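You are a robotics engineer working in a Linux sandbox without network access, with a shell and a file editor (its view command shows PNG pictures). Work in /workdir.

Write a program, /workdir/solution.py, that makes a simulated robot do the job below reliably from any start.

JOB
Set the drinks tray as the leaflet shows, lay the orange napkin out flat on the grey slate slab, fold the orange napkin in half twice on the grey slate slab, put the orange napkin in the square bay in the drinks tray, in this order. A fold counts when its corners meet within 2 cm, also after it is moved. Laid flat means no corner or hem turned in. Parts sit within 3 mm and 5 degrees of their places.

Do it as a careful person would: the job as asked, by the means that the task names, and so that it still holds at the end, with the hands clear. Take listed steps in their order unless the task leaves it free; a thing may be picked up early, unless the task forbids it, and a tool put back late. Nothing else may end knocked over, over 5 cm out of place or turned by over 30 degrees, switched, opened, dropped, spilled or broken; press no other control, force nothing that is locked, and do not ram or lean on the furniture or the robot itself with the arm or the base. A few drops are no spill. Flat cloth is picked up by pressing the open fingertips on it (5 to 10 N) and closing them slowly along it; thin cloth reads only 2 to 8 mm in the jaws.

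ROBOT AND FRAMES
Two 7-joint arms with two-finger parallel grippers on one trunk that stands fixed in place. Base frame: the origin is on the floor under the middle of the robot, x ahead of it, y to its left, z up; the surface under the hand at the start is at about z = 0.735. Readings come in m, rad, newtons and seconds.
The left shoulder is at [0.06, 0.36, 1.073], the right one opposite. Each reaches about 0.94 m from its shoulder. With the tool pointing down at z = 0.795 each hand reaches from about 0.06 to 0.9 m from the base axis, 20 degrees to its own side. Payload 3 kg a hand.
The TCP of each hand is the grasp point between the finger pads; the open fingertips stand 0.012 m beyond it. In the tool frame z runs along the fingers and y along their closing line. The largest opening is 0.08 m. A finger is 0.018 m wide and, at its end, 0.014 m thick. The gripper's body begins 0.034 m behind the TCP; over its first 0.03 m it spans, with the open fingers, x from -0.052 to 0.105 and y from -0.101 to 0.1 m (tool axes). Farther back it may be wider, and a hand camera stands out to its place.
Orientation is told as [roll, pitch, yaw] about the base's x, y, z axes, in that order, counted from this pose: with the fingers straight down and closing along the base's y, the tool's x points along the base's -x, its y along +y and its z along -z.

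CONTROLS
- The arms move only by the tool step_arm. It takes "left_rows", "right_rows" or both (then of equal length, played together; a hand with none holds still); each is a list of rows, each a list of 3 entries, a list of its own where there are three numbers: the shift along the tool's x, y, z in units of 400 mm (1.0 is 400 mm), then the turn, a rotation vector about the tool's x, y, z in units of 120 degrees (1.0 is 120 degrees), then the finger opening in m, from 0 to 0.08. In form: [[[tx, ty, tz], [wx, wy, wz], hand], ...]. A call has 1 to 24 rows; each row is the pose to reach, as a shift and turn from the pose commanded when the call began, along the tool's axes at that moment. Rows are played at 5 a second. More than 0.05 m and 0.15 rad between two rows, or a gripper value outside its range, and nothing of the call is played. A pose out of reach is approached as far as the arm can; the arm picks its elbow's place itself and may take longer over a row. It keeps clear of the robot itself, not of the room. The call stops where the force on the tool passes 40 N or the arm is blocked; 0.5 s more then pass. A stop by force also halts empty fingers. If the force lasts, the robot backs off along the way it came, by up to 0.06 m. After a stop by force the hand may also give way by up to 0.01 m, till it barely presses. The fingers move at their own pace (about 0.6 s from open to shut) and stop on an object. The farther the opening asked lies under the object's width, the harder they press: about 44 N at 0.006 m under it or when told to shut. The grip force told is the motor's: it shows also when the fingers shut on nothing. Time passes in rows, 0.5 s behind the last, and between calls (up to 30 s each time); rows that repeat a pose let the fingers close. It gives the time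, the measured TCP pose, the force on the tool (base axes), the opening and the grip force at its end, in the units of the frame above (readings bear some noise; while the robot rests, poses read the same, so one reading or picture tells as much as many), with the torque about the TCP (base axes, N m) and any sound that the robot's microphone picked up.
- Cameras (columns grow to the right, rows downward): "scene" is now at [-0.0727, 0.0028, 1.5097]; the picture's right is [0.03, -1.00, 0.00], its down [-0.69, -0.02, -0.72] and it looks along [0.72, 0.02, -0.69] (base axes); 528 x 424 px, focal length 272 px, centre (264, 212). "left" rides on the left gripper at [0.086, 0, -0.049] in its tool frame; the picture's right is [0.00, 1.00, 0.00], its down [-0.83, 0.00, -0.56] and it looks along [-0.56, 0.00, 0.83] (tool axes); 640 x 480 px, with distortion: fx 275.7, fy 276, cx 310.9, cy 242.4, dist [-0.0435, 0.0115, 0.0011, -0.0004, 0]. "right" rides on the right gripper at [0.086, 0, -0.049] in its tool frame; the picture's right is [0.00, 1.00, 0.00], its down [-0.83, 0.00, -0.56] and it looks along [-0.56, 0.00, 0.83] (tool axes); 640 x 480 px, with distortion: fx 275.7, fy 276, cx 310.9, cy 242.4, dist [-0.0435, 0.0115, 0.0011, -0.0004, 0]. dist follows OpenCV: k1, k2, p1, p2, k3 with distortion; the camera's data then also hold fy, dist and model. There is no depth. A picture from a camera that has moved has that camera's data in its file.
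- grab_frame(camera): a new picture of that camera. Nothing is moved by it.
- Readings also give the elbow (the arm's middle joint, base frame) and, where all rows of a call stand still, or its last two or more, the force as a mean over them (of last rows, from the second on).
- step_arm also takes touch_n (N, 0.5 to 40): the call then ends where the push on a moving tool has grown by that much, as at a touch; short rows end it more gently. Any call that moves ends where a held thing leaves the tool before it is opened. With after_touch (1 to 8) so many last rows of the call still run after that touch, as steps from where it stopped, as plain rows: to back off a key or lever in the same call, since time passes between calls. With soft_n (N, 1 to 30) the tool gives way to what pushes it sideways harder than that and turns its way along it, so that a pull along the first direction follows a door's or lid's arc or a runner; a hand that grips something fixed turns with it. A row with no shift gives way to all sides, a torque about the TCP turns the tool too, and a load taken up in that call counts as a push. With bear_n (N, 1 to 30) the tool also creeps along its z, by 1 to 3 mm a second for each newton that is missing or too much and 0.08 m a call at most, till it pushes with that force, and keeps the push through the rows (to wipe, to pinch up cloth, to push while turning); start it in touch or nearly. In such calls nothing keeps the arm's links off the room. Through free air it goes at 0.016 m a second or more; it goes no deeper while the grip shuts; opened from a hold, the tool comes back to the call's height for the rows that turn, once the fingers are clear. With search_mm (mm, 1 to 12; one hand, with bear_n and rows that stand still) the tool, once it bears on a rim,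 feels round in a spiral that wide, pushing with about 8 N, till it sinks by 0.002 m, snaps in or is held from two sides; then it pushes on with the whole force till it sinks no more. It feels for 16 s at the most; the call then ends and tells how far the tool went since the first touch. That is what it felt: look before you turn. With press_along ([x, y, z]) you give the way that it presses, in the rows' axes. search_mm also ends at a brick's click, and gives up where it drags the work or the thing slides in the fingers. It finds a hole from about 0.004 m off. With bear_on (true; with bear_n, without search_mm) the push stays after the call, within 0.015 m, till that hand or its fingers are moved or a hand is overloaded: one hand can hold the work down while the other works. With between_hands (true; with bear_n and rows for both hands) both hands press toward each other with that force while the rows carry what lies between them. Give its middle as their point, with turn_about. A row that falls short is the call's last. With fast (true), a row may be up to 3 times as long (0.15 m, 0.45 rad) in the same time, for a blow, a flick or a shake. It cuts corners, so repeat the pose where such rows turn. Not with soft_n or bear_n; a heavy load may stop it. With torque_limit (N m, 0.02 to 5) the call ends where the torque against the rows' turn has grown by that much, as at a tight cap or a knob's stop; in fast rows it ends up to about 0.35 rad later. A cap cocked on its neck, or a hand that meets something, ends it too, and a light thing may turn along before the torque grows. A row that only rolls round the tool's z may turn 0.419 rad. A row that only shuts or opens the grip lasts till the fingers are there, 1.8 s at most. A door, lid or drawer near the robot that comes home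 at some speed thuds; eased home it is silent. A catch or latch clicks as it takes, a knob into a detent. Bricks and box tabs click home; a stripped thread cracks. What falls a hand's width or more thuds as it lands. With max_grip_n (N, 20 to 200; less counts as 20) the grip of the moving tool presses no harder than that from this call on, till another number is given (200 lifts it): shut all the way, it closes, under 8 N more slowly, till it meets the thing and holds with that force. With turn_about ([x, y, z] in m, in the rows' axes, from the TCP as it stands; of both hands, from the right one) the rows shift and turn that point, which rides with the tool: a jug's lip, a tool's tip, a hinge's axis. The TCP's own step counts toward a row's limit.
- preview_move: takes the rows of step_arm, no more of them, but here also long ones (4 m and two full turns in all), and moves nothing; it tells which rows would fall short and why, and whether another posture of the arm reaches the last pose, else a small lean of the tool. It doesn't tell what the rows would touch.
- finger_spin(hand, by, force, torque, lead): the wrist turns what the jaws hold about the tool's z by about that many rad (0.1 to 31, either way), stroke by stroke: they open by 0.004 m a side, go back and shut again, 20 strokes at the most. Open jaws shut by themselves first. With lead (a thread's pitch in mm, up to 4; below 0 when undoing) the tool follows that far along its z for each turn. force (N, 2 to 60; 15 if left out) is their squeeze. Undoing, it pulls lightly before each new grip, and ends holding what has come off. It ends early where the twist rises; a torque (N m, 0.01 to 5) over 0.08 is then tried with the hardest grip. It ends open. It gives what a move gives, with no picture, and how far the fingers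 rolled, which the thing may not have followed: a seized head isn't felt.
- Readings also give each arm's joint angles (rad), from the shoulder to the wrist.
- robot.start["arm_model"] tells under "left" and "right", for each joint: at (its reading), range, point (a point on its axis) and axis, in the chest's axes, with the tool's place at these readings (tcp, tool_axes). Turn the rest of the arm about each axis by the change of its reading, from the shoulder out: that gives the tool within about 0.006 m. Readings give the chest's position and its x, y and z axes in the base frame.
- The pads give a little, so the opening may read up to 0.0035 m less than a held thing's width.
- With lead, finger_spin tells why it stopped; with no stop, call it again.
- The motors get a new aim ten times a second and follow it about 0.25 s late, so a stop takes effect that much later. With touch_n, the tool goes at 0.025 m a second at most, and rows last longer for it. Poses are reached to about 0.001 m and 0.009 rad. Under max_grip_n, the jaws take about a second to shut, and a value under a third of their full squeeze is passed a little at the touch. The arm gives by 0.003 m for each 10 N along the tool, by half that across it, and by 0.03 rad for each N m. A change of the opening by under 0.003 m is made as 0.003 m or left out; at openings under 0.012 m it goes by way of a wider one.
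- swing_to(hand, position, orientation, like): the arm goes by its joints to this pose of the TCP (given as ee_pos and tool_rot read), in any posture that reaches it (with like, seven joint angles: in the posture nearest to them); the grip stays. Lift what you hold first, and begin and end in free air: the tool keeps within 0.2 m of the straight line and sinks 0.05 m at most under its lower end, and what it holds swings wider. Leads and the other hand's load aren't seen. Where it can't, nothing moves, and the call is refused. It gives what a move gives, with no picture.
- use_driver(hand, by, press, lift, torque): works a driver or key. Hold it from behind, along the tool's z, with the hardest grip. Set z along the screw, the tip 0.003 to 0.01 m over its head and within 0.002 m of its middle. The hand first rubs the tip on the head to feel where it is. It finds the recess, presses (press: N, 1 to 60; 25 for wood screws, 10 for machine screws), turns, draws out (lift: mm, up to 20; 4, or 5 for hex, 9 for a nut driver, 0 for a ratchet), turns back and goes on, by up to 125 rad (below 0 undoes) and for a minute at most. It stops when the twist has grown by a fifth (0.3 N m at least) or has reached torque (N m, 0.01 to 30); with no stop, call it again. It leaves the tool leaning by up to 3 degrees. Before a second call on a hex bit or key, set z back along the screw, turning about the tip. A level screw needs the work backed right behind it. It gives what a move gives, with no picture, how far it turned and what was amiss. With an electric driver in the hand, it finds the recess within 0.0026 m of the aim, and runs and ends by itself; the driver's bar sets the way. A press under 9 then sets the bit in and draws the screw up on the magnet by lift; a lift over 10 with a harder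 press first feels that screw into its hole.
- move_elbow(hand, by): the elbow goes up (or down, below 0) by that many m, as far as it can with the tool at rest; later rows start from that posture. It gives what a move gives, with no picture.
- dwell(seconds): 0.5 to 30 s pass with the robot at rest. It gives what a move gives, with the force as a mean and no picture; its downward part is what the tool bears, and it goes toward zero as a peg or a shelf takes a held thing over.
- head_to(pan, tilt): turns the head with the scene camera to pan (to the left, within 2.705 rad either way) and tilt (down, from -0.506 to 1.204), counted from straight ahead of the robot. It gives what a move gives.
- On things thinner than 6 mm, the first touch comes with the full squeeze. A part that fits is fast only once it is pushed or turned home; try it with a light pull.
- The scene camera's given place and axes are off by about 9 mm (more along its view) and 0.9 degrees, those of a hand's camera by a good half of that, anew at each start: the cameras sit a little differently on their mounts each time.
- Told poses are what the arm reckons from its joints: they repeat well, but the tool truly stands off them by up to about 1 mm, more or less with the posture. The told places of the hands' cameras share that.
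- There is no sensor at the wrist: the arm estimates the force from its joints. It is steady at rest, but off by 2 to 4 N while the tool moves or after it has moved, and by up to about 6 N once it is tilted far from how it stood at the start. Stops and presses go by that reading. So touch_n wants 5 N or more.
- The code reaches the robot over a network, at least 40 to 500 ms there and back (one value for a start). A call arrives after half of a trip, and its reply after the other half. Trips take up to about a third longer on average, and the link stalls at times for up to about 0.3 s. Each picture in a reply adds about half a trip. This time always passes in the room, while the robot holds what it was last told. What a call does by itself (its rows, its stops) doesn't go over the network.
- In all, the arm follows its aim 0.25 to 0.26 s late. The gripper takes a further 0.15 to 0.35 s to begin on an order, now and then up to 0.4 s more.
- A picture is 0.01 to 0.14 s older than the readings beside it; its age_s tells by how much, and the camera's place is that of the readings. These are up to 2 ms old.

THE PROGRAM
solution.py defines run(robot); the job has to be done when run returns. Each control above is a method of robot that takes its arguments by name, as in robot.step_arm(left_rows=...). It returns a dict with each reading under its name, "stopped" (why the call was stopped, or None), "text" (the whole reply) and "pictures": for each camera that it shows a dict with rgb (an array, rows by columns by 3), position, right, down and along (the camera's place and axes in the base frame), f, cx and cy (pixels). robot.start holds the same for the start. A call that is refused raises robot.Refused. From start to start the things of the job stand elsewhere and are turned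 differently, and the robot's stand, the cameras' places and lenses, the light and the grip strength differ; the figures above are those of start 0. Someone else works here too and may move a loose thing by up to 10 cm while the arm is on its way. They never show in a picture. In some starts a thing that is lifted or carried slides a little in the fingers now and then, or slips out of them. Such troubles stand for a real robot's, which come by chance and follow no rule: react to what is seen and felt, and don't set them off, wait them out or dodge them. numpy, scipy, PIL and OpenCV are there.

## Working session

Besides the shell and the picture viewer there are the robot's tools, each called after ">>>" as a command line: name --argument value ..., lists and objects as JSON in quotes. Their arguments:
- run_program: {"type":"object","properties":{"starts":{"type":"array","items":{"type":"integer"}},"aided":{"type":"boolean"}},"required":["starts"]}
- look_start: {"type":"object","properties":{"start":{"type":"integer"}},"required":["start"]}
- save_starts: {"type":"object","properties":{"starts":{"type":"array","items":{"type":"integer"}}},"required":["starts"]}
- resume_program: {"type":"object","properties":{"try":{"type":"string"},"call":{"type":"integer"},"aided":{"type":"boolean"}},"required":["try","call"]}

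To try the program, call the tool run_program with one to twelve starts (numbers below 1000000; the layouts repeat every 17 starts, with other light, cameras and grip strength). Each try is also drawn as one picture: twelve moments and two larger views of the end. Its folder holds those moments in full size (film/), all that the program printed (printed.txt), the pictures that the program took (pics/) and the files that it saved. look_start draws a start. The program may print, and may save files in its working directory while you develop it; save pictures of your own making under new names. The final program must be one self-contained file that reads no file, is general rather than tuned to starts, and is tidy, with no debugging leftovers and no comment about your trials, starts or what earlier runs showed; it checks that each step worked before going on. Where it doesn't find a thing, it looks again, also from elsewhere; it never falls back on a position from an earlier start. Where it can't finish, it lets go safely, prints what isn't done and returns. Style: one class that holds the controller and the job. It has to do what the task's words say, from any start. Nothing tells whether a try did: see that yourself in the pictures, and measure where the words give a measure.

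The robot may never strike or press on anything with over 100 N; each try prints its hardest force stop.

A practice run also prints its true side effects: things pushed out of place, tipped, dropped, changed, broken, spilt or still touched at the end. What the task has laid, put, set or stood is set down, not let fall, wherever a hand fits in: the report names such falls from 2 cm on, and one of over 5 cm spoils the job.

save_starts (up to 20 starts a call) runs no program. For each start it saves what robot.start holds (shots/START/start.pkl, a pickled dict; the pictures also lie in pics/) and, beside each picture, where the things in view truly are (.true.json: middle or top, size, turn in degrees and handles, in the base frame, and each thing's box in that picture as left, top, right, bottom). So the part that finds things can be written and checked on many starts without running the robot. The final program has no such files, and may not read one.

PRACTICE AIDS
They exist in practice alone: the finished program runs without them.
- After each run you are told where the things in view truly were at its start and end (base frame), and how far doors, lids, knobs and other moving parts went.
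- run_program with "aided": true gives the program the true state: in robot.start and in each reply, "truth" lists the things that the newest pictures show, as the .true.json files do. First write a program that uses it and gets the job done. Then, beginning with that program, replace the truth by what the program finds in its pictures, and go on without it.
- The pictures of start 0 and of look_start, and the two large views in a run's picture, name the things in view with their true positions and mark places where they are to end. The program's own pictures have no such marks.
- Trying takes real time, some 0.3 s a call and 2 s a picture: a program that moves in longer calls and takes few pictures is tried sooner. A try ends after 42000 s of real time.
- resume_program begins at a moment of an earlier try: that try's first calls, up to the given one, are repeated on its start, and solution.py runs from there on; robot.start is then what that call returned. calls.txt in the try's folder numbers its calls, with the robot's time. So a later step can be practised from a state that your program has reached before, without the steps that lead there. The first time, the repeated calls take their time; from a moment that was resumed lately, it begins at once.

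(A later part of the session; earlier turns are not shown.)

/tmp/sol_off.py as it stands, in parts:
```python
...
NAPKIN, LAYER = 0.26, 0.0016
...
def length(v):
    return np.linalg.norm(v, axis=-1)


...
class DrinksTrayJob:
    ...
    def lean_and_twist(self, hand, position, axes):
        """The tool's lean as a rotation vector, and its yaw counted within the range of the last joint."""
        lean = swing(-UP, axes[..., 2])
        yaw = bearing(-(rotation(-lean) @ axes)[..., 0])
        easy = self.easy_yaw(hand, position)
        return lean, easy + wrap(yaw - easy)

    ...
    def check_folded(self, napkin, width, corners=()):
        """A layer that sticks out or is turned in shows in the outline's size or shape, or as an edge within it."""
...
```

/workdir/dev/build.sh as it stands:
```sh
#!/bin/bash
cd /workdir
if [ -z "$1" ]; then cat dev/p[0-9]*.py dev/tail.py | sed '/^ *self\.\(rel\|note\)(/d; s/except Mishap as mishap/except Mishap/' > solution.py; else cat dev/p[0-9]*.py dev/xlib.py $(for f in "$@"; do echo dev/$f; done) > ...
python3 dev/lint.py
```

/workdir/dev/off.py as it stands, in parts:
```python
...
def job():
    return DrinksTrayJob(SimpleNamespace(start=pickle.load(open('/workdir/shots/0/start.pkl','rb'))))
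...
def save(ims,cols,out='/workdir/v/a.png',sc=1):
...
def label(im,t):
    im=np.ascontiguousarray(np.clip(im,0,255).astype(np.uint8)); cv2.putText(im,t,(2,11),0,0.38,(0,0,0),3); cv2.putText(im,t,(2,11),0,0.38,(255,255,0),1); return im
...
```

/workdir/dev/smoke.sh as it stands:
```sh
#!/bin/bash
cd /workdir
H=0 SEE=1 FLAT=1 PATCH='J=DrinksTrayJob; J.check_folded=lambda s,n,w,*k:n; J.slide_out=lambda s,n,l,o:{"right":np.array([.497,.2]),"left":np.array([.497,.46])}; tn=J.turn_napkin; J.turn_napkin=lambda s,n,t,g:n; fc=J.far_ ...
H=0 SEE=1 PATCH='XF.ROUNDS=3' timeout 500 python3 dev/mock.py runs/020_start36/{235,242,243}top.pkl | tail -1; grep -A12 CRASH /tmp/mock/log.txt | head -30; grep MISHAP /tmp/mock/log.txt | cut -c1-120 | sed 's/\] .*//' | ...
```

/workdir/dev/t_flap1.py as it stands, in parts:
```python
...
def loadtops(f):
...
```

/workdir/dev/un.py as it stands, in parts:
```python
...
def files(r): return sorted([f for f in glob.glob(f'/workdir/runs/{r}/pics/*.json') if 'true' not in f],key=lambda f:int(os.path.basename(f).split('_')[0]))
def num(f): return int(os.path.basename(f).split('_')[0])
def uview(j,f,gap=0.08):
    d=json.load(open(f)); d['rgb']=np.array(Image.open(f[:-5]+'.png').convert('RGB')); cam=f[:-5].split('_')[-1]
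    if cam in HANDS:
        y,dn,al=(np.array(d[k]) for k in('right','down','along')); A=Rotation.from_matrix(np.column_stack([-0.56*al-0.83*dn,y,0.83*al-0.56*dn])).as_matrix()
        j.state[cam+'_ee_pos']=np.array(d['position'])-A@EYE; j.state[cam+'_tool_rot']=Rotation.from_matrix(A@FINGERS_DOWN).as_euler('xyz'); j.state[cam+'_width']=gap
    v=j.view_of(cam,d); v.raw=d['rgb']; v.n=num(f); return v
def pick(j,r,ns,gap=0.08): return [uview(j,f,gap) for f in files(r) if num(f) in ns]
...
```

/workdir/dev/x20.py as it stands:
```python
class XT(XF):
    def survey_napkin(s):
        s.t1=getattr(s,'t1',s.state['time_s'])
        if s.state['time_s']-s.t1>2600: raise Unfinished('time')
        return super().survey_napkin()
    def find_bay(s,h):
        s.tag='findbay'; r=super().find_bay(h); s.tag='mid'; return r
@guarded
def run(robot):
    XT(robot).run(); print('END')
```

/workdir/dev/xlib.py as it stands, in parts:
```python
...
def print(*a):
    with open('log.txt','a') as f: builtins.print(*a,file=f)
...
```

View /workdir/v/a.png

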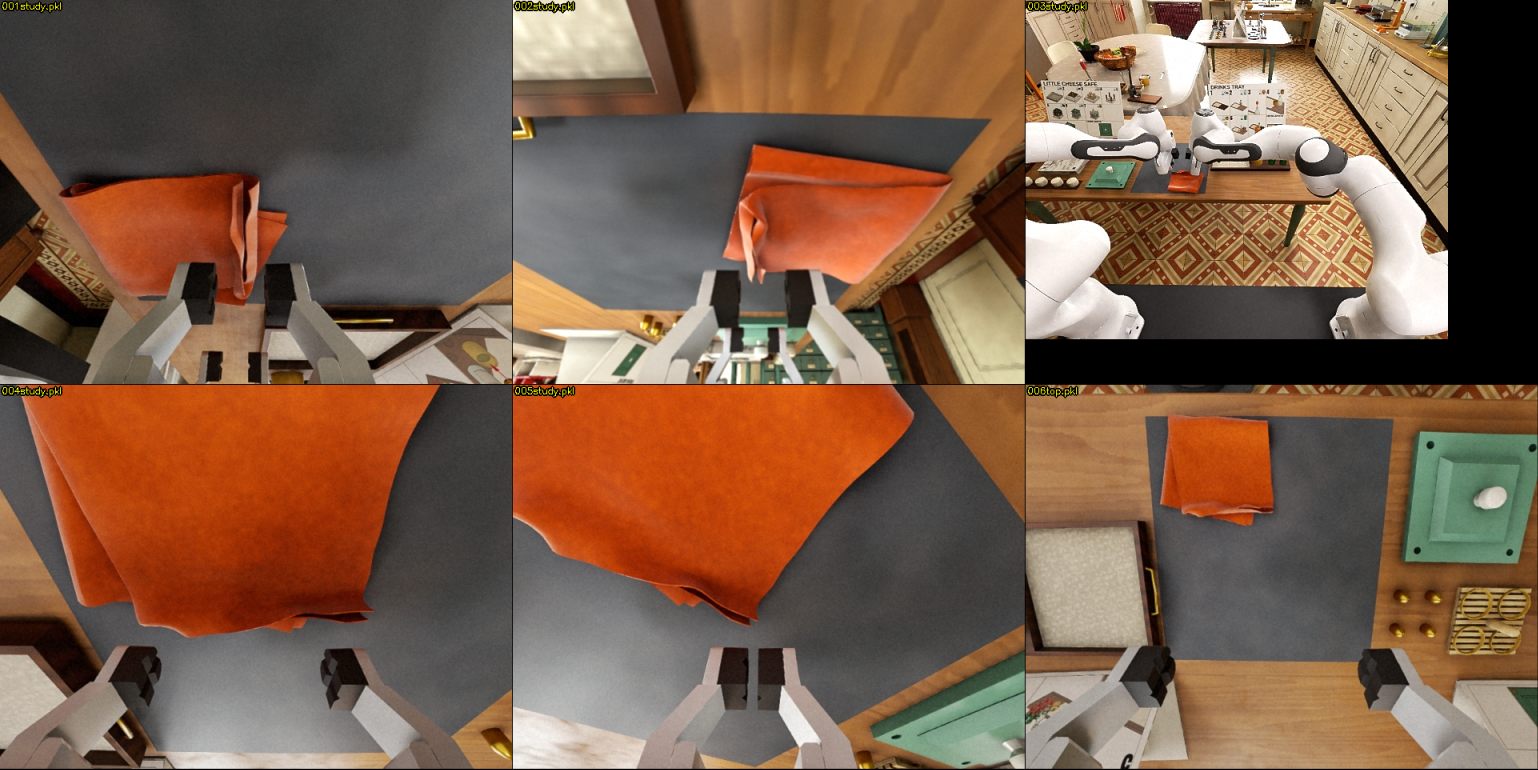

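```bash
cd /workdir && cat > /tmp/t.py <<'E'
exec(open('/workdir/dev/t_flap1.py').read().split("if __name__")[0])
bad=[];n_ok=0
for f in sorted(glob.glob('/workdir/dev/tops/*.pk')):
    j,res=loadtops(f); j.note=lambda m:None
    for k,v,n,h in res:
        if n.share>0.6: continue
        try: j.check_folded(n,NAPKIN if length(n.sides[1])>0.2 else NAPKIN/2); n_ok+=1
        except Mishap as m:
            if 'turned back' in str(m): bad.append((f[-6:-3],k,v.n))
print(n_ok,bad)
E
python3 /tmp/t.py; dev/build.sh xp.py xf.py x20.py; timeout 500 dev/smoke.sh 2>/dev/null | head | cut -c1-160
```

```text
139 [('205', 'top', 520), ('205', 'top', 532), ('205', 'bay', 558), ('205', 'bay', 560), ('205', 'bay', 562)]
ok 91 calls 320 s
ok 983 calls 2616 s
     16 MISHAP the hands do not get hold of the napkin's hem ['f', 'fold', 'take_hem'
     50 MISHAP the napkin's hem does not lie along the table's edge ['slide_out'
```

```bash
cd /workdir && dev/build.sh; cp solution.py dev/final067.py; mkdir -p dev/bak067 && cp dev/p[0-9]*.py dev/tail.py dev/bak067/; python3 -c "import ast;ast.parse(open('solution.py').read())"; wc -l solution.py; grep -n "self.note(\|self.rel(\|pickle\|open(" solution.py | head; tail -5 solution.py
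for r in runs/063_start20{2,3,4,6,7,9} runs/063_start21* runs/058_start199 runs/058_start200 runs/064_* runs/065_* runs/066_*; do rm -rf $r/pics $r/film; done; find runs -type f | wc -l; du -sh runs
```

```text
2123 solution.py
                self.free_hands()


def run(robot):
    DrinksTrayJob(robot).run()
4088
2.5G	runs
```

>>> run_program --starts '[214,215,216,217,218,219,220,221,222,223,224,225]'

```text
start 214: the program ran to its end; ended at 1063 s after 467 calls; force stops 0; side effects: none; picture: runs/067_start214/film.png
truly, at the start (base frame, m): walnut drinks tray middle [0.801, -0.05, 0.746], turned -91.0 degrees; walnut wine decanter middle [0.888, -0.373, 0.799], turned 174.0 degrees; amber glass stopper middle [0.852, -0.294, 0.753], turned -105.0 degrees; green liqueur glass middle [0.636, 0.05, 0.762], turned -133.0 degrees; green liqueur glass middle [0.622, -0.015, 0.762], turned -96.0 degrees; green liqueur glass middle [0.533, 0.066, 0.762], turned 41.0 degrees; green liqueur glass middle [0.622, -0.116, 0.762], turned 70.0 degrees; green liqueur glass middle [0.553, -0.155, 0.762], turned 115.0 degrees; green liqueur glass middle [0.907, -0.304, 0.762], turned 174.0 degrees; yellow olive pot middle [0.635, -0.347, 0.759], turned 26.0 degrees; yellow pot lid middle [0.587, -0.241, 0.75], turned 91.0 degrees; orange napkin middle [0.643, 0.247, 0.751], its own corners [[0.661, 0.297, 0.736], [0.706, 0.228, 0.751], [0.694, 0.243, 0.757], [0.561, 0.328, 0.736]], 31% lying open; grey slate slab top [0.72, 0.313, 0.735], turned 0.0 degrees; square bay in the drinks tray top [0.803, 0.045, 0.743], turned -91.0 degrees; wooden stopper ring middle [0.738, -0.342, 0.743], turned -90.0 degrees
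truly, at the end (base frame, m): walnut drinks tray middle [0.801, -0.049, 0.746], turned -91.0 degrees; walnut wine decanter middle [0.847, -0.085, 0.807], turned -169.0 degrees; amber glass stopper middle [0.847, -0.085, 0.876], turned -61.0 degrees; green liqueur glass middle [0.862, -0.213, 0.77], turned -126.0 degrees; green liqueur glass middle [0.797, -0.211, 0.77], turned -67.0 degrees; green liqueur glass middle [0.734, -0.209, 0.77], turned 79.0 degrees; green liqueur glass middle [0.799, -0.156, 0.77], turned 62.0 degrees; green liqueur glass middle [0.735, -0.154, 0.77], turned 85.0 degrees; green liqueur glass middle [0.863, -0.156, 0.77], turned -142.0 degrees; yellow olive pot middle [0.75, -0.085, 0.767], turned 18.0 degrees; yellow pot lid middle [0.75, -0.084, 0.799], turned 76.0 degrees; orange napkin middle [0.797, 0.039, 0.746], its own corners [[0.726, -0.015, 0.75], [0.728, -0.019, 0.744], [0.734, -0.019, 0.749], [0.727, -0.016, 0.75]], 27% lying open; grey slate slab top [0.72, 0.313, 0.735], turned 0.0 degrees; square bay in the drinks tray top [0.803, 0.046, 0.743], turned -91.0 degrees; small round cheese middle [0.58, 0.742, 0.756], turned 120.0 degrees; green roof middle [0.645, 0.597, 0.759], turned -90.0 degrees

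start 215: the program ran to its end; ended at 1639 s after 607 calls; force stops 0; side effects: none; picture: runs/067_start215/film.png
truly, at the start (base frame, m): walnut drinks tray middle [0.787, -0.067, 0.746], turned -94.0 degrees; walnut wine decanter middle [0.807, -0.332, 0.799], turned -94.0 degrees; amber glass stopper middle [0.735, -0.323, 0.754], turned -86.0 degrees; green liqueur glass middle [0.598, 0.119, 0.762], turned -100.0 degrees; green liqueur glass middle [0.607, 0.017, 0.762], turned 115.0 degrees; green liqueur glass middle [0.534, 0.018, 0.762], turned 168.0 degrees; green liqueur glass middle [0.569, -0.131, 0.762], turned 104.0 degrees; green liqueur glass middle [0.534, -0.219, 0.762], turned -2.0 degrees; green liqueur glass middle [0.604, -0.21, 0.762], turned -153.0 degrees; yellow olive pot middle [0.67, -0.368, 0.759], turned -89.0 degrees; yellow pot lid middle [0.58, -0.338, 0.75], turned -36.0 degrees; orange napkin middle [0.685, 0.237, 0.75], its own corners [[0.693, 0.295, 0.736], [0.732, 0.222, 0.738], [0.739, 0.235, 0.761], [0.588, 0.304, 0.736]], 30% lying open; grey slate slab top [0.72, 0.313, 0.735], turned 0.0 degrees; square bay in the drinks tray top [0.793, 0.028, 0.743], turned -94.0 degrees; wooden stopper ring middle [0.735, -0.323, 0.743], turned -86.0 degrees; leaflet middle [1.056, -0.055, 0.868], turned -88.0 degrees
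truly, at the end (base frame, m): walnut drinks tray middle [0.788, -0.067, 0.746], turned -94.0 degrees; walnut wine decanter middle [0.832, -0.106, 0.807], turned -64.0 degrees; amber glass stopper middle [0.832, -0.105, 0.877], turned 5.0 degrees; green liqueur glass middle [0.84, -0.234, 0.77], turned -138.0 degrees; green liqueur glass middle [0.845, -0.177, 0.77], turned 134.0 degrees; green liqueur glass middle [0.716, -0.169, 0.77], turned 123.0 degrees; green liqueur glass middle [0.781, -0.174, 0.77], turned 133.0 degrees; green liqueur glass middle [0.712, -0.224, 0.77], turned -20.0 degrees; green liqueur glass middle [0.776, -0.23, 0.77], turned 163.0 degrees; yellow olive pot middle [0.736, -0.1, 0.767], turned -97.0 degrees; yellow pot lid middle [0.735, -0.1, 0.799], turned -45.0 degrees; orange napkin middle [0.784, 0.024, 0.746], its own corners [[0.711, -0.032, 0.749], [0.715, -0.036, 0.744], [0.72, -0.03, 0.754], [0.715, -0.027, 0.748]], 27% lying open; grey slate slab top [0.72, 0.313, 0.735], turned 0.0 degrees; square bay in the drinks tray top [0.794, 0.028, 0.743], turned -94.0 degrees; small round cheese middle [0.58, 0.742, 0.756], turned 120.0 degrees; green roof middle [0.645, 0.597, 0.759], turned -90.0 degrees

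start 216: the program ran to its end; ended at 4338 s after 1617 calls; force stops 0; side effects: none; picture: runs/067_start216/film.png
truly, at the start (base frame, m): walnut drinks tray middle [0.757, -0.132, 0.746], turned -91.0 degrees; walnut wine decanter middle [0.906, -0.432, 0.799], turned -146.0 degrees; amber glass stopper middle [0.808, -0.366, 0.754], turned -91.0 degrees; green liqueur glass middle [0.605, -0.034, 0.762], turned -47.0 degrees; green liqueur glass middle [0.536, -0.023, 0.762], turned 109.0 degrees; green liqueur glass middle [0.569, -0.122, 0.762], turned -4.0 degrees; green liqueur glass middle [0.565, -0.214, 0.762], turned 117.0 degrees; green liqueur glass middle [0.606, -0.292, 0.762], turned -87.0 degrees; green liqueur glass middle [0.655, -0.38, 0.762], turned -109.0 degrees; yellow olive pot middle [0.652, -0.459, 0.759], turned -99.0 degrees; yellow pot lid middle [0.569, -0.412, 0.75], turned -89.0 degrees; orange napkin middle [0.728, 0.174, 0.75], its own corners [[0.736, 0.236, 0.736], [0.811, 0.16, 0.736], [0.711, 0.05, 0.759], [0.628, 0.253, 0.736]], 42% lying open; grey slate slab top [0.72, 0.213, 0.735], turned 0.0 degrees; square bay in the drinks tray top [0.759, -0.037, 0.743], turned -91.0 degrees; green roof middle [0.645, 0.497, 0.759], turned -90.0 degrees; wooden stopper ring middle [0.808, -0.366, 0.743], turned -91.0 degrees
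truly, at the end (base frame, m): walnut drinks tray middle [0.757, -0.133, 0.746], turned -91.0 degrees; walnut wine decanter middle [0.803, -0.17, 0.807], turned -151.0 degrees; amber glass stopper middle [0.803, -0.17, 0.875], turned -97.0 degrees; green liqueur glass middle [0.82, -0.296, 0.77], turned 9.0 degrees; green liqueur glass middle [0.69, -0.293, 0.77], turned 147.0 degrees; green liqueur glass middle [0.755, -0.296, 0.77], turned 18.0 degrees; green liqueur glass middle [0.692, -0.239, 0.77], turned 95.0 degrees; green liqueur glass middle [0.755, -0.24, 0.77], turned -72.0 degrees; green liqueur glass middle [0.82, -0.241, 0.77], turned -116.0 degrees; yellow olive pot middle [0.708, -0.169, 0.767], turned -113.0 degrees; yellow pot lid middle [0.707, -0.17, 0.799], turned -98.0 degrees; orange napkin middle [0.745, -0.05, 0.747], its own corners [[0.681, -0.103, 0.749], [0.681, -0.103, 0.745], [0.682, -0.115, 0.744], [0.702, -0.11, 0.745]], 27% lying open; grey slate slab top [0.72, 0.213, 0.735], turned 0.0 degrees; square bay in the drinks tray top [0.759, -0.038, 0.743], turned -91.0 degrees; small round cheese middle [0.58, 0.642, 0.756], turned 120.0 degrees; small round cheese middle [0.58, 0.712, 0.756], turned 50.0 degrees

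start 217: the program ran to its end; ended at 1121 s after 483 calls; force stops 0; side effects: none; picture: runs/067_start217/film.png
truly, at the start (base frame, m): walnut drinks tray middle [0.799, -0.103, 0.746], turned 92.0 degrees; walnut wine decanter middle [0.841, -0.406, 0.799], turned 28.0 degrees; amber glass stopper middle [0.753, -0.501, 0.753], turned 50.0 degrees; green liqueur glass middle [0.538, -0.016, 0.762], turned -107.0 degrees; green liqueur glass middle [0.645, -0.248, 0.762], turned 76.0 degrees; green liqueur glass middle [0.616, 0.008, 0.762], turned -79.0 degrees; green liqueur glass middle [0.645, -0.137, 0.762], turned 66.0 degrees; green liqueur glass middle [0.723, -0.357, 0.762], turned -143.0 degrees; green liqueur glass middle [0.614, -0.384, 0.762], turned 167.0 degrees; yellow olive pot middle [0.558, -0.459, 0.759], turned -83.0 degrees; yellow pot lid middle [0.526, -0.315, 0.75], turned -26.0 degrees; orange napkin middle [0.731, 0.203, 0.749], its own corners [[0.772, 0.239, 0.736], [0.773, 0.151, 0.753], [0.736, 0.153, 0.74], [0.659, 0.297, 0.737]], 36% lying open; grey slate slab top [0.72, 0.213, 0.735], turned 0.0 degrees; square bay in the drinks tray top [0.802, -0.198, 0.743], turned 92.0 degrees; wooden stopper ring middle [0.738, -0.442, 0.743], turned -90.0 degrees; brass acorn cap middle [0.785, 0.415, 0.747], turned -90.0 degrees
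truly, at the end (base frame, m): walnut drinks tray middle [0.799, -0.103, 0.746], turned 92.0 degrees; walnut wine decanter middle [0.752, -0.068, 0.807], turned 53.0 degrees; amber glass stopper middle [0.752, -0.069, 0.876], turned 41.0 degrees; green liqueur glass middle [0.794, 0.059, 0.77], turned -76.0 degrees; green liqueur glass middle [0.732, 0.001, 0.77], turned 87.0 degrees; green liqueur glass middle [0.858, 0.061, 0.77], turned -43.0 degrees; green liqueur glass middle [0.86, 0.006, 0.77], turned 73.0 degrees; green liqueur glass middle [0.797, 0.003, 0.77], turned -83.0 degrees; green liqueur glass middle [0.73, 0.056, 0.77], turned 174.0 degrees; yellow olive pot middle [0.848, -0.065, 0.767], turned -128.0 degrees; yellow pot lid middle [0.848, -0.064, 0.799], turned 4.0 degrees; orange napkin middle [0.791, -0.202, 0.746], its own corners [[0.737, -0.266, 0.756], [0.726, -0.266, 0.744], [0.726, -0.265, 0.751], [0.728, -0.265, 0.754]], 25% lying open; grey slate slab top [0.72, 0.213, 0.735], turned 0.0 degrees; square bay in the drinks tray top [0.802, -0.198, 0.743], turned 92.0 degrees; small round cheese middle [0.58, 0.642, 0.756], turned 120.0 degrees; small round cheese middle [0.58, 0.712, 0.756], turned 50.0 degrees

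start 218: the program ran to its end; ended at 1398 s after 551 calls; force stops 0; side effects: none; picture: runs/067_start218/film.png
truly, at the start (base frame, m): walnut drinks tray middle [0.793, -0.068, 0.746], turned -86.0 degrees; walnut wine decanter middle [0.918, -0.332, 0.799], turned 164.0 degrees; amber glass stopper middle [0.844, -0.331, 0.753], turned 90.0 degrees; green liqueur glass middle [0.604, 0.103, 0.762], turned -145.0 degrees; green liqueur glass middle [0.636, -0.005, 0.762], turned 97.0 degrees; green liqueur glass middle [0.538, 0.013, 0.762], turned 127.0 degrees; green liqueur glass middle [0.634, -0.094, 0.762], turned 107.0 degrees; green liqueur glass middle [0.577, -0.184, 0.762], turned 81.0 degrees; green liqueur glass middle [0.563, -0.09, 0.762], turned -43.0 degrees; yellow olive pot middle [0.655, -0.33, 0.759], turned -96.0 degrees; yellow pot lid middle [0.566, -0.291, 0.75], turned -46.0 degrees; orange napkin middle [0.68, 0.356, 0.753], its own corners [[0.709, 0.403, 0.736], [0.736, 0.315, 0.746], [0.737, 0.331, 0.743], [0.625, 0.449, 0.736]], 27% lying open; grey slate slab top [0.72, 0.313, 0.735], turned 0.0 degrees; square bay in the drinks tray top [0.786, 0.026, 0.743], turned -86.0 degrees; wooden stopper ring middle [0.738, -0.342, 0.743], turned -90.0 degrees
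truly, at the end (base frame, m): walnut drinks tray middle [0.793, -0.068, 0.746], turned -86.0 degrees; walnut wine decanter middle [0.841, -0.102, 0.807], turned -155.0 degrees; amber glass stopper middle [0.841, -0.102, 0.874], turned -162.0 degrees; green liqueur glass middle [0.801, -0.175, 0.77], turned -168.0 degrees; green liqueur glass middle [0.867, -0.226, 0.77], turned 98.0 degrees; green liqueur glass middle [0.74, -0.235, 0.77], turned 97.0 degrees; green liqueur glass middle [0.864, -0.171, 0.77], turned 38.0 degrees; green liqueur glass middle [0.804, -0.231, 0.77], turned 75.0 degrees; green liqueur glass middle [0.735, -0.18, 0.77], turned -72.0 degrees; yellow olive pot middle [0.746, -0.109, 0.767], turned -96.0 degrees; yellow pot lid middle [0.745, -0.108, 0.799], turned -38.0 degrees; orange napkin middle [0.778, 0.019, 0.746], its own corners [[0.721, -0.043, 0.752], [0.713, -0.043, 0.745], [0.713, -0.042, 0.746], [0.714, -0.042, 0.749]], 27% lying open; grey slate slab top [0.72, 0.313, 0.735], turned 0.0 degrees; square bay in the drinks tray top [0.786, 0.026, 0.743], turned -86.0 degrees; small round cheese middle [0.58, 0.742, 0.756], turned 120.0 degrees; green roof middle [0.645, 0.597, 0.759], turned -90.0 degrees

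start 219: the program ran to its end; ended at 1169 s after 454 calls; force stops 0; side effects: none; picture: runs/067_start219/film.png
truly, at the start (base frame, m): walnut drinks tray middle [0.781, -0.096, 0.746], turned -87.0 degrees; walnut wine decanter middle [0.86, -0.349, 0.799], turned -13.0 degrees; amber glass stopper middle [0.753, -0.334, 0.754], turned -82.0 degrees; green liqueur glass middle [0.55, 0.077, 0.762], turned 142.0 degrees; green liqueur glass middle [0.624, -0.284, 0.762], turned 11.0 degrees; green liqueur glass middle [0.561, -0.024, 0.762], turned -105.0 degrees; green liqueur glass middle [0.577, -0.103, 0.762], turned 87.0 degrees; green liqueur glass middle [0.558, -0.167, 0.762], turned -171.0 degrees; green liqueur glass middle [0.555, -0.288, 0.762], turned -122.0 degrees; yellow olive pot middle [0.666, -0.362, 0.759], turned -89.0 degrees; yellow pot lid middle [0.569, -0.383, 0.75], turned 128.0 degrees; orange napkin middle [0.693, 0.332, 0.75], its own corners [[0.708, 0.388, 0.736], [0.747, 0.304, 0.738], [0.74, 0.32, 0.769], [0.608, 0.416, 0.736]], 32% lying open; grey slate slab top [0.72, 0.313, 0.735], turned 0.0 degrees; square bay in the drinks tray top [0.776, -0.001, 0.743], turned -87.0 degrees; wooden stopper ring middle [0.753, -0.334, 0.743], turned -82.0 degrees
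truly, at the end (base frame, m): walnut drinks tray middle [0.781, -0.096, 0.746], turned -87.0 degrees; walnut wine decanter middle [0.828, -0.13, 0.807], turned -14.0 degrees; amber glass stopper middle [0.828, -0.13, 0.874], turned -7.0 degrees; green liqueur glass middle [0.725, -0.261, 0.77], turned 113.0 degrees; green liqueur glass middle [0.849, -0.199, 0.77], turned 34.0 degrees; green liqueur glass middle [0.786, -0.202, 0.77], turned -97.0 degrees; green liqueur glass middle [0.852, -0.255, 0.77], turned 108.0 degrees; green liqueur glass middle [0.789, -0.258, 0.77], turned -171.0 degrees; green liqueur glass middle [0.722, -0.205, 0.77], turned -130.0 degrees; yellow olive pot middle [0.733, -0.135, 0.767], turned -127.0 degrees; yellow pot lid middle [0.732, -0.135, 0.799], turned 120.0 degrees; orange napkin middle [0.767, -0.007, 0.746], its own corners [[0.714, -0.073, 0.75], [0.703, -0.071, 0.744], [0.701, -0.068, 0.744], [0.704, -0.071, 0.751]], 25% lying open; grey slate slab top [0.72, 0.313, 0.735], turned 0.0 degrees; square bay in the drinks tray top [0.776, -0.001, 0.743], turned -87.0 degrees; small round cheese middle [0.58, 0.742, 0.756], turned 120.0 degrees; green roof middle [0.645, 0.597, 0.759], turned -90.0 degrees

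start 220: the program ran to its end; ended at 1227 s after 513 calls; force stops 0; side effects: none; picture: runs/067_start220/film.png
truly, at the start (base frame, m): walnut drinks tray middle [0.787, -0.064, 0.746], turned -86.0 degrees; walnut wine decanter middle [0.815, -0.323, 0.799], turned -10.0 degrees; green liqueur glass middle [0.595, 0.117, 0.762], turned -90.0 degrees; green liqueur glass middle [0.606, 0.052, 0.762], turned 85.0 degrees; green liqueur glass middle [0.618, -0.01, 0.762], turned 125.0 degrees; green liqueur glass middle [0.583, -0.085, 0.762], turned -84.0 degrees; green liqueur glass middle [0.624, -0.2, 0.762], turned 56.0 degrees; green liqueur glass middle [0.56, -0.296, 0.762], turned -47.0 degrees; yellow olive pot middle [0.662, -0.349, 0.759], turned -81.0 degrees; yellow pot lid middle [0.577, -0.382, 0.75], turned -60.0 degrees; orange napkin middle [0.665, 0.297, 0.751], its own corners [[0.682, 0.332, 0.736], [0.73, 0.276, 0.747], [0.708, 0.279, 0.769], [0.584, 0.379, 0.736]], 30% lying open; grey slate slab top [0.72, 0.313, 0.735], turned 0.0 degrees; square bay in the drinks tray top [0.781, 0.031, 0.743], turned -86.0 degrees; wooden stopper ring middle [0.738, -0.342, 0.743], turned -90.0 degrees
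truly, at the end (base frame, m): walnut drinks tray middle [0.787, -0.064, 0.746], turned -86.0 degrees; walnut wine decanter middle [0.836, -0.097, 0.807], turned 7.0 degrees; amber glass stopper middle [0.836, -0.097, 0.875], turned 61.0 degrees; green liqueur glass middle [0.798, -0.227, 0.77], turned -120.0 degrees; green liqueur glass middle [0.793, -0.17, 0.77], turned 33.0 degrees; green liqueur glass middle [0.861, -0.221, 0.77], turned 140.0 degrees; green liqueur glass middle [0.73, -0.175, 0.77], turned -92.0 degrees; green liqueur glass middle [0.857, -0.166, 0.77], turned 26.0 degrees; green liqueur glass middle [0.734, -0.23, 0.77], turned -48.0 degrees; yellow olive pot middle [0.739, -0.104, 0.767], turned -59.0 degrees; yellow pot lid middle [0.739, -0.104, 0.799], turned -63.0 degrees; orange napkin middle [0.773, 0.023, 0.746], its own corners [[0.703, -0.033, 0.746], [0.708, -0.043, 0.744], [0.715, -0.036, 0.752], [0.707, -0.033, 0.749]], 27% lying open; grey slate slab top [0.72, 0.313, 0.735], turned 0.0 degrees; square bay in the drinks tray top [0.781, 0.031, 0.743], turned -86.0 degrees; small round cheese middle [0.58, 0.742, 0.756], turned 120.0 degrees; green roof middle [0.645, 0.597, 0.759], turned -90.0 degrees

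start 221: the program ran to its end; ended at 1680 s after 665 calls; force stops 0; side effects: none; picture: runs/067_start221/film.png
truly, at the start (base frame, m): walnut drinks tray middle [0.782, -0.018, 0.746], turned 80.0 degrees; walnut wine decanter middle [0.858, -0.311, 0.799], turned -165.0 degrees; amber glass stopper middle [0.745, -0.262, 0.753], turned -100.0 degrees; green liqueur glass middle [0.532, -0.031, 0.762], turned 97.0 degrees; green liqueur glass middle [0.566, 0.134, 0.762], turned 172.0 degrees; green liqueur glass middle [0.595, -0.088, 0.762], turned -99.0 degrees; green liqueur glass middle [0.598, -0.011, 0.762], turned 92.0 degrees; green liqueur glass middle [0.544, -0.296, 0.762], turned -6.0 degrees; green liqueur glass middle [0.606, -0.21, 0.762], turned -73.0 degrees; yellow olive pot middle [0.63, -0.286, 0.759], turned 2.0 degrees; yellow pot lid middle [0.574, -0.374, 0.75], turned -114.0 degrees; orange napkin middle [0.7, 0.343, 0.751], its own corners [[0.73, 0.403, 0.736], [0.717, 0.276, 0.736], [0.732, 0.311, 0.766], [0.619, 0.429, 0.736]], 31% lying open; grey slate slab top [0.72, 0.313, 0.735], turned 0.0 degrees; square bay in the drinks tray top [0.765, -0.111, 0.743], turned 80.0 degrees; wooden stopper ring middle [0.738, -0.342, 0.743], turned -90.0 degrees
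truly, at the end (base frame, m): walnut drinks tray middle [0.781, -0.018, 0.746], turned 80.0 degrees; walnut wine decanter middle [0.742, 0.025, 0.807], turned 173.0 degrees; amber glass stopper middle [0.741, 0.025, 0.875], turned -25.0 degrees; green liqueur glass middle [0.735, 0.098, 0.77], turned 118.0 degrees; green liqueur glass middle [0.807, 0.142, 0.77], turned 180.0 degrees; green liqueur glass middle [0.872, 0.132, 0.77], turned -120.0 degrees; green liqueur glass middle [0.798, 0.087, 0.77], turned 121.0 degrees; green liqueur glass middle [0.745, 0.152, 0.77], turned -14.0 degrees; green liqueur glass middle [0.861, 0.076, 0.77], turned -110.0 degrees; yellow olive pot middle [0.836, 0.01, 0.767], turned 47.0 degrees; yellow pot lid middle [0.837, 0.01, 0.799], turned 172.0 degrees; orange napkin middle [0.756, -0.112, 0.746], its own corners [[0.679, -0.16, 0.748], [0.683, -0.164, 0.747], [0.679, -0.151, 0.747], [0.679, -0.158, 0.748]], 27% lying open; grey slate slab top [0.72, 0.313, 0.735], turned 0.0 degrees; square bay in the drinks tray top [0.765, -0.111, 0.743], turned 80.0 degrees; small round cheese middle [0.58, 0.742, 0.756], turned 120.0 degrees; green roof middle [0.645, 0.597, 0.759], turned -90.0 degrees

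start 222: the program ran to its end; ended at 1218 s after 491 calls; force stops 0; side effects: none; picture: runs/067_start222/film.png
truly, at the start (base frame, m): walnut drinks tray middle [0.784, -0.059, 0.746], turned -89.0 degrees; walnut wine decanter middle [0.973, -0.33, 0.799], turned -107.0 degrees; amber glass stopper middle [0.834, -0.371, 0.754], turned -84.0 degrees; green liqueur glass middle [0.594, 0.109, 0.762], turned 97.0 degrees; green liqueur glass middle [0.589, 0.049, 0.762], turned -99.0 degrees; green liqueur glass middle [0.61, -0.146, 0.762], turned -162.0 degrees; green liqueur glass middle [0.573, -0.317, 0.762], turned 8.0 degrees; green liqueur glass middle [0.806, -0.31, 0.762], turned 171.0 degrees; green liqueur glass middle [0.562, -0.227, 0.762], turned -165.0 degrees; yellow olive pot middle [0.56, -0.058, 0.759], turned 144.0 degrees; yellow pot lid middle [0.657, -0.32, 0.75], turned -22.0 degrees; orange napkin middle [0.666, 0.261, 0.752], its own corners [[0.658, 0.32, 0.736], [0.726, 0.219, 0.736], [0.704, 0.271, 0.776], [0.581, 0.305, 0.735]], 28% lying open; grey slate slab top [0.72, 0.313, 0.735], turned 0.0 degrees; square bay in the drinks tray top [0.782, 0.036, 0.743], turned -89.0 degrees; wooden stopper ring middle [0.834, -0.371, 0.743], turned -84.0 degrees
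truly, at the end (base frame, m): walnut drinks tray middle [0.784, -0.059, 0.746], turned -89.0 degrees; walnut wine decanter middle [0.83, -0.094, 0.807], turned -115.0 degrees; amber glass stopper middle [0.83, -0.094, 0.876], turned 179.0 degrees; green liqueur glass middle [0.785, -0.164, 0.77], turned 76.0 degrees; green liqueur glass middle [0.787, -0.221, 0.77], turned -111.0 degrees; green liqueur glass middle [0.85, -0.22, 0.77], turned -169.0 degrees; green liqueur glass middle [0.721, -0.167, 0.77], turned -15.0 degrees; green liqueur glass middle [0.849, -0.164, 0.77], turned 171.0 degrees; green liqueur glass middle [0.722, -0.222, 0.77], turned -173.0 degrees; yellow olive pot middle [0.734, -0.096, 0.767], turned 107.0 degrees; yellow pot lid middle [0.734, -0.095, 0.799], turned 8.0 degrees; orange napkin middle [0.774, 0.031, 0.746], its own corners [[0.704, -0.025, 0.745], [0.707, -0.029, 0.746], [0.711, -0.026, 0.754], [0.71, -0.026, 0.751]], 26% lying open; grey slate slab top [0.72, 0.313, 0.735], turned 0.0 degrees; square bay in the drinks tray top [0.782, 0.036, 0.743], turned -89.0 degrees; small round cheese middle [0.58, 0.742, 0.756], turned 120.0 degrees; green roof middle [0.645, 0.597, 0.759], turned -90.0 degrees

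start 223: the program ran to its end; ended at 1268 s after 467 calls; force stops 0; side effects: none; picture: runs/067_start223/film.png
truly, at the start (base frame, m): walnut drinks tray middle [0.768, -0.121, 0.746], turned 89.0 degrees; walnut wine decanter middle [0.834, -0.383, 0.799], turned -37.0 degrees; amber glass stopper middle [0.655, -0.351, 0.753], turned 99.0 degrees; green liqueur glass middle [0.524, -0.009, 0.762], turned -158.0 degrees; green liqueur glass middle [0.607, -0.051, 0.762], turned -98.0 degrees; green liqueur glass middle [0.612, -0.175, 0.762], turned 101.0 degrees; green liqueur glass middle [0.569, 0.068, 0.762], turned -89.0 degrees; green liqueur glass middle [0.612, -0.257, 0.762], turned -163.0 degrees; green liqueur glass middle [0.525, -0.321, 0.762], turned -138.0 degrees; yellow olive pot middle [0.654, -0.425, 0.759], turned -81.0 degrees; yellow pot lid middle [0.567, -0.409, 0.75], turned -79.0 degrees; orange napkin middle [0.711, 0.222, 0.752], its own corners [[0.747, 0.256, 0.736], [0.753, 0.17, 0.764], [0.749, 0.187, 0.766], [0.68, 0.33, 0.736]], 30% lying open; grey slate slab top [0.72, 0.263, 0.735], turned 0.0 degrees; square bay in the drinks tray top [0.766, -0.216, 0.743], turned 89.0 degrees; wooden stopper ring middle [0.738, -0.392, 0.743], turned -90.0 degrees; brass acorn cap middle [0.785, 0.465, 0.747], turned -90.0 degrees
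truly, at the end (base frame, m): walnut drinks tray middle [0.768, -0.121, 0.746], turned 89.0 degrees; walnut wine decanter middle [0.723, -0.085, 0.807], turned -13.0 degrees; amber glass stopper middle [0.723, -0.085, 0.875], turned 86.0 degrees; green liqueur glass middle [0.707, -0.015, 0.77], turned -142.0 degrees; green liqueur glass middle [0.835, 0.04, 0.77], turned -173.0 degrees; green liqueur glass middle [0.833, -0.018, 0.77], turned 119.0 degrees; green liqueur glass middle [0.771, 0.04, 0.77], turned -67.0 degrees; green liqueur glass middle [0.771, -0.016, 0.77], turned -142.0 degrees; green liqueur glass middle [0.708, 0.043, 0.77], turned -72.0 degrees; yellow olive pot middle [0.819, -0.087, 0.767], turned -60.0 degrees; yellow pot lid middle [0.82, -0.087, 0.799], turned -56.0 degrees; orange napkin middle [0.76, -0.223, 0.746], its own corners [[0.7, -0.283, 0.752], [0.691, -0.281, 0.744], [0.689, -0.276, 0.752], [0.691, -0.28, 0.752]], 26% lying open; grey slate slab top [0.72, 0.263, 0.735], turned 0.0 degrees; square bay in the drinks tray top [0.766, -0.216, 0.743], turned 89.0 degrees; small round cheese middle [0.58, 0.692, 0.756], turned 120.0 degrees; green roof middle [0.645, 0.547, 0.759], turned -90.0 degrees

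start 224: the program ran to its end; ended at 1117 s after 457 calls; force stops 0; side effects: none; picture: runs/067_start224/film.png
truly, at the start (base frame, m): walnut drinks tray middle [0.796, -0.043, 0.746], turned -87.0 degrees; walnut wine decanter middle [0.932, -0.327, 0.799], turned 167.0 degrees; amber glass stopper middle [0.736, -0.292, 0.754], turned -81.0 degrees; green liqueur glass middle [0.637, 0.107, 0.762], turned -52.0 degrees; green liqueur glass middle [0.574, -0.005, 0.762], turned -92.0 degrees; green liqueur glass middle [0.61, -0.161, 0.762], turned 88.0 degrees; green liqueur glass middle [0.629, -0.069, 0.762], turned -168.0 degrees; green liqueur glass middle [0.54, -0.11, 0.762], turned 18.0 degrees; green liqueur glass middle [0.652, -0.307, 0.762], turned -118.0 degrees; yellow olive pot middle [0.819, -0.303, 0.759], turned 5.0 degrees; yellow pot lid middle [0.563, -0.26, 0.75], turned -92.0 degrees; orange napkin middle [0.712, 0.366, 0.751], its own corners [[0.708, 0.426, 0.736], [0.778, 0.365, 0.736], [0.714, 0.301, 0.736], [0.622, 0.434, 0.736]], 33% lying open; grey slate slab top [0.72, 0.313, 0.735], turned 0.0 degrees; square bay in the drinks tray top [0.791, 0.052, 0.743], turned -87.0 degrees; wooden stopper ring middle [0.736, -0.292, 0.743], turned -81.0 degrees
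truly, at the end (base frame, m): walnut drinks tray middle [0.796, -0.043, 0.746], turned -87.0 degrees; walnut wine decanter middle [0.845, -0.076, 0.807], turned 160.0 degrees; amber glass stopper middle [0.845, -0.076, 0.875], turned -51.0 degrees; green liqueur glass middle [0.871, -0.2, 0.77], turned -52.0 degrees; green liqueur glass middle [0.738, -0.153, 0.77], turned -129.0 degrees; green liqueur glass middle [0.805, -0.205, 0.77], turned 43.0 degrees; green liqueur glass middle [0.803, -0.149, 0.77], turned -160.0 degrees; green liqueur glass middle [0.742, -0.209, 0.77], turned -5.0 degrees; green liqueur glass middle [0.867, -0.146, 0.77], turned -109.0 degrees; yellow olive pot middle [0.749, -0.082, 0.767], turned -17.0 degrees; yellow pot lid middle [0.749, -0.082, 0.799], turned -144.0 degrees; orange napkin middle [0.786, 0.045, 0.746], its own corners [[0.721, -0.012, 0.745], [0.722, -0.018, 0.744], [0.73, -0.018, 0.749], [0.721, -0.017, 0.749]], 26% lying open; grey slate slab top [0.72, 0.313, 0.735], turned 0.0 degrees; square bay in the drinks tray top [0.791, 0.052, 0.743], turned -87.0 degrees; small round cheese middle [0.58, 0.742, 0.756], turned 120.0 degrees; green roof middle [0.645, 0.597, 0.759], turned -90.0 degrees

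start 225: the program ran to its end; ended at 2116 s after 835 calls; force stops 0; side effects: aperitif glass2 broken; picture: runs/067_start225/film.png
truly, at the start (base frame, m): walnut drinks tray middle [0.787, -0.091, 0.746], turned -95.0 degrees; walnut wine decanter middle [0.877, -0.354, 0.799], turned -11.0 degrees; amber glass stopper middle [0.614, -0.13, 0.753], turned 113.0 degrees; green liqueur glass middle [0.559, 0.097, 0.762], turned -105.0 degrees; green liqueur glass middle [0.621, 0.028, 0.762], turned 128.0 degrees; green liqueur glass middle [0.628, -0.059, 0.762], turned 58.0 degrees; green liqueur glass middle [0.547, -0.119, 0.762], turned 57.0 degrees; green liqueur glass middle [0.622, -0.281, 0.762], turned 0.0 degrees; green liqueur glass middle [0.628, -0.203, 0.762], turned -123.0 degrees; yellow olive pot middle [0.668, -0.357, 0.759], turned -78.0 degrees; yellow pot lid middle [0.577, -0.367, 0.75], turned 25.0 degrees; orange napkin middle [0.728, 0.286, 0.75], its own corners [[0.766, 0.341, 0.736], [0.786, 0.238, 0.736], [0.677, 0.166, 0.736], [0.679, 0.39, 0.737]], 40% lying open; grey slate slab top [0.72, 0.313, 0.735], turned 0.0 degrees; square bay in the drinks tray top [0.795, 0.003, 0.743], turned -95.0 degrees; wooden stopper ring middle [0.738, -0.342, 0.743], turned -90.0 degrees; brass acorn cap middle [0.785, 0.515, 0.747], turned -90.0 degrees
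truly, at the end (base frame, m): walnut drinks tray middle [0.787, -0.091, 0.746], turned -95.0 degrees; walnut wine decanter middle [0.831, -0.131, 0.807], turned -23.0 degrees; amber glass stopper middle [0.831, -0.131, 0.876], turned -133.0 degrees; green liqueur glass middle [0.774, -0.253, 0.77], turned -142.0 degrees; green liqueur glass middle [0.779, -0.197, 0.77], turned 120.0 degrees; green liqueur glass middle [9.549, 10.547, -59.973], turned 93.0 degrees; green liqueur glass middle [0.715, -0.193, 0.77], turned 16.0 degrees; green liqueur glass middle [0.842, -0.202, 0.77], turned 8.0 degrees; green liqueur glass middle [0.837, -0.257, 0.77], turned -78.0 degrees; yellow olive pot middle [0.734, -0.124, 0.767], turned -109.0 degrees; yellow pot lid middle [0.733, -0.124, 0.799], turned 47.0 degrees; orange napkin middle [0.728, 0.286, 0.75], its own corners [[0.766, 0.341, 0.736], [0.786, 0.238, 0.736], [0.677, 0.166, 0.736], [0.679, 0.39, 0.737]], 40% lying open; grey slate slab top [0.72, 0.313, 0.735], turned 0.0 degrees; square bay in the drinks tray top [0.795, 0.003, 0.743], turned -95.0 degrees; small round cheese middle [0.58, 0.742, 0.756], turned 120.0 degrees; green roof middle [0.645, 0.597, 0.759], turned -90.0 degrees
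Not done: set the drinks tray, lay the napkin out flat, fold the napkin twice, put the napkin in the bay (the tray lacks its glass)
```

```bash
cd /workdir; cat > dev/t_225.py <<'E'
exec(open('/workdir/dev/un.py').read())
r='067_start225'
calls={int(l.split()[0]):l.split()[1] for l in open(f'/workdir/runs/{r}/calls.txt')}
g=[int(l.split()[0]) for l in open(f'/workdir/runs/{r}/calls.txt') if 'grab_frame' in l]
F=[f for f in files(r) if num(f)>0]; j=job(); s=''
for f,c in list(zip(F,g))[:120]:
    v=uview(j,f); P=v.tool[0]; s+=f'{v.n}{v.camera[0]} c{c} t{float(calls[c]):.0f} ({P[0]:.2f},{P[1]:.2f},{P[2]:.2f}) | '
print(s)
E
python3 dev/t_225.py
```

```text
6l c4 t12 (0.72,-0.01,0.84) | 8l c6 t15 (0.75,-0.05,0.84) | 11l c8 t18 (0.66,0.07,0.98) | 13l c10 t21 (0.68,-0.10,0.95) | 16l c12 t26 (0.74,0.07,0.98) | 18l c14 t30 (0.73,-0.03,0.94) | 21l c16 t32 (0.60,0.01,0.94) | 28r c21 t48 (0.74,-0.15,0.83) | 30r c23 t51 (0.75,-0.11,0.83) | 33r c25 t54 (0.66,-0.11,0.98) | 35r c27 t57 (0.64,-0.37,0.98) | 38r c29 t62 (0.74,-0.27,0.98) | 40r c31 t66 (0.73,-0.13,0.94) | 43r c33 t70 (0.59,-0.36,0.95) | 45r c35 t73 (0.79,-0.39,0.96) | 48r c37 t83 (0.87,-0.35,0.89) | 51r c40 t86 (0.87,-0.35,0.84) | 55r c43 t89 (0.87,-0.35,0.85) | 58r c46 t94 (0.83,-0.13,0.90) | 66r c52 t101 (0.83,-0.13,0.89) | 69r c54 t108 (0.61,-0.13,0.80) | 72r c57 t111 (0.61,-0.13,0.76) | 76r c60 t114 (0.61,-0.13,0.77) | 80r c63 t120 (0.83,-0.13,0.92) | 86r c68 t142 (0.83,-0.13,0.89) | 89r c71 t145 (0.83,-0.13,0.92) | 92r c73 t152 (0.67,-0.36,0.81) | 95r c76 t155 (0.67,-0.36,0.78) | 98r c79 t158 (0.66,-0.36,0.78) | 102r c82 t163 (0.73,-0.12,0.82) | 109r c88 t169 (0.73,-0.12,0.83) | 111r c90 t175 (0.57,-0.37,0.79) | 114r c93 t178 (0.58,-0.37,0.76) | 118r c96 t181 (0.58,-0.37,0.76) | 121r c99 t186 (0.73,-0.12,0.84) | 128r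 c105 t193 (0.73,-0.12,0.85) | 131r c107 t203 (0.62,-0.28,0.82) | 134r c110 t206 (0.62,-0.28,0.78) | 137r c113 t209 (0.62,-0.28,0.78) | 141r c116 t216 (0.84,-0.20,0.83) | 147r c122 t223 (0.84,-0.20,0.83) | 150r c124 t233 (0.63,-0.20,0.82) | 153r c127 t237 (0.63,-0.20,0.78) | 156r c130 t239 (0.63,-0.20,0.78) | 159r c133 t244 (0.84,-0.26,0.82) | 166r c139 t255 (0.84,-0.26,0.83) | 169r c141 t265 (0.62,0.03,0.82) | 172r c144 t268 (0.62,0.03,0.78) | 175r c147 t271 (0.62,0.03,0.78) | 178r c150 t276 (0.78,-0.20,0.82) | 185r c156 t287 (0.78,-0.20,0.83) | 187r c158 t294 (0.63,-0.06,0.82) | 191r c161 t298 (0.63,-0.06,0.78) | 194r c164 t301 (0.63,-0.06,0.78) | 200l c169 t314 (0.66,0.07,0.98) | 202l c171 t317 (0.68,-0.10,0.95) | 204l c173 t322 (0.74,0.07,0.98) | 206l c175 t326 (0.73,-0.03,0.94) | 208l c177 t329 (0.60,0.01,0.94) | 214r c182 t343 (0.66,-0.11,0.98) | 216r c184 t346 (0.64,-0.37,0.98) | 218r c186 t350 (0.74,-0.27,0.98) | 221r c188 t355 (0.73,-0.13,0.94) | 223r c190 t358 (0.59,-0.36,0.95) | 225r c192 t361 (0.79,-0.39,0.96) | 230l c196 t386 (0.55,0.08,0.92) | 232l c198 t388 (0.51,0.18,0.91) | 234l c200 t392 (0.59,0.17,0.91) | 240r c205 t414 (0.84,-0.19,0.91) | 242r c207 t418 (0.80,-0.28,0.90) | 244r c209 t423 (0.84,-0.17,0.90) | 248r c212 t435 (0.84,-0.24,0.91) | 250r c214 t438 (0.80,-0.33,0.90) | 252r c216 t442 (0.79,-0.25,0.90) | 255r c218 t456 (0.56,0.10,0.82) | 258r c221 t459 (0.56,0.10,0.78) | 261r c224 t462 (0.56,0.10,0.78) | 264r c227 t469 (0.77,-0.25,0.82) | 270r c233 t476 (0.77,-0.25,0.83) | 273r c235 t482 (0.54,-0.12,0.82) | 276r c238 t485 (0.54,-0.12,0.78) | 279r c241 t488 (0.54,-0.12,0.78) | 282r c244 t493 (0.71,-0.19,0.82) | 288r c250 t500 (0.71,-0.19,0.83) | 292l c253 t510 (0.66,0.07,0.98) | 294l c255 t513 (0.68,-0.10,0.95) | 296l c257 t517 (0.74,0.07,0.98) |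 298l c259 t522 (0.73,-0.03,0.94) | 300l c261 t524 (0.60,0.01,0.94) | 306r c266 t539 (0.66,-0.11,0.98) | 308r c268 t542 (0.64,-0.37,0.98) | 310r c270 t546 (0.74,-0.27,0.98) | 312r c272 t550 (0.73,-0.13,0.94) | 314r c274 t553 (0.59,-0.36,0.95) | 316r c276 t556 (0.79,-0.39,0.96) | 322r c281 t585 (0.79,-0.18,0.91) | 324r c283 t588 (0.75,-0.28,0.90) | 326r c285 t592 (0.84,-0.27,0.90) | 328r c287 t602 (0.84,-0.19,0.93) | 331r c289 t605 (0.80,-0.28,0.93) | 333r c291 t609 (0.79,-0.20,0.93) | 335r c293 t621 (0.84,-0.24,0.91) | 337r c295 t624 (0.80,-0.33,0.90) | 339r c297 t628 (0.79,-0.25,0.90) | 343l c300 t644 (0.66,0.07,0.98) | 345l c302 t647 (0.68,-0.10,0.95) | 347l c304 t651 (0.74,0.07,0.98) | 349l c306 t656 (0.73,-0.03,0.94) | 351l c308 t658 (0.60,0.01,0.94) | 356r c313 t672 (0.66,-0.11,0.98) | 359r c315 t675 (0.64,-0.37,0.98) | 361r c317 t679 (0.74,-0.27,0.98) | 363r c319 t684 (0.73,-0.13,0.94) | 365r c321 t686 (0.59,-0.36,0.95) | 367r c323 t689 (0.79,-0.39,0.96) | 369r c325 t706 (0.79,-0.18,0.91) | 371r c327 t709 (0.76,-0.28,0.90) | 374r c329 t713 (0.84,-0.27,0.90) | 376r c331 t722 (0.84,-0.19,0.94) | 378r c333 t726 (0.80,-0.28,0.93) | 
```

```bash
cd /workdir && sed -n 158,170p runs/067_start225/calls.txt; cat > /tmp/t.py <<'E'
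exec(open('/workdir/dev/un.py').read())
r='067_start225'; j=job()
save([label(v.raw,str(v.n)+str(np.degrees(j.lean_and_twist(v.camera,*v.tool)[0]).round())+str(np.degrees(j.lean_and_twist(v.camera,*v.tool)[1]).round())) for v in pick(j,r,[187,191,194,200,208,214])],3,sc=0.9)
E
python3 /tmp/t.py; ls runs/067_start225/film
```

```text
158 294.4 s grab_frame
159 295.3 s step_arm
160 297.5 s step_arm
161 297.6 s grab_frame
162 298.5 s step_arm
163 300.7 s step_arm
164 300.8 s grab_frame
165 303.2 s step_arm
166 304.3 s step_arm
167 309.7 s step_arm
168 314.3 s step_arm
169 314.4 s grab_frame
170 317.4 s step_arm
00_0s.png
01_54s.png
02_101s.png
03_179s.png
04_298s.png
05_481s.png
06_675s.png
07_948s.png
08_1186s.png
09_1469s.png
10_1717s.png
11_2116s.png
```

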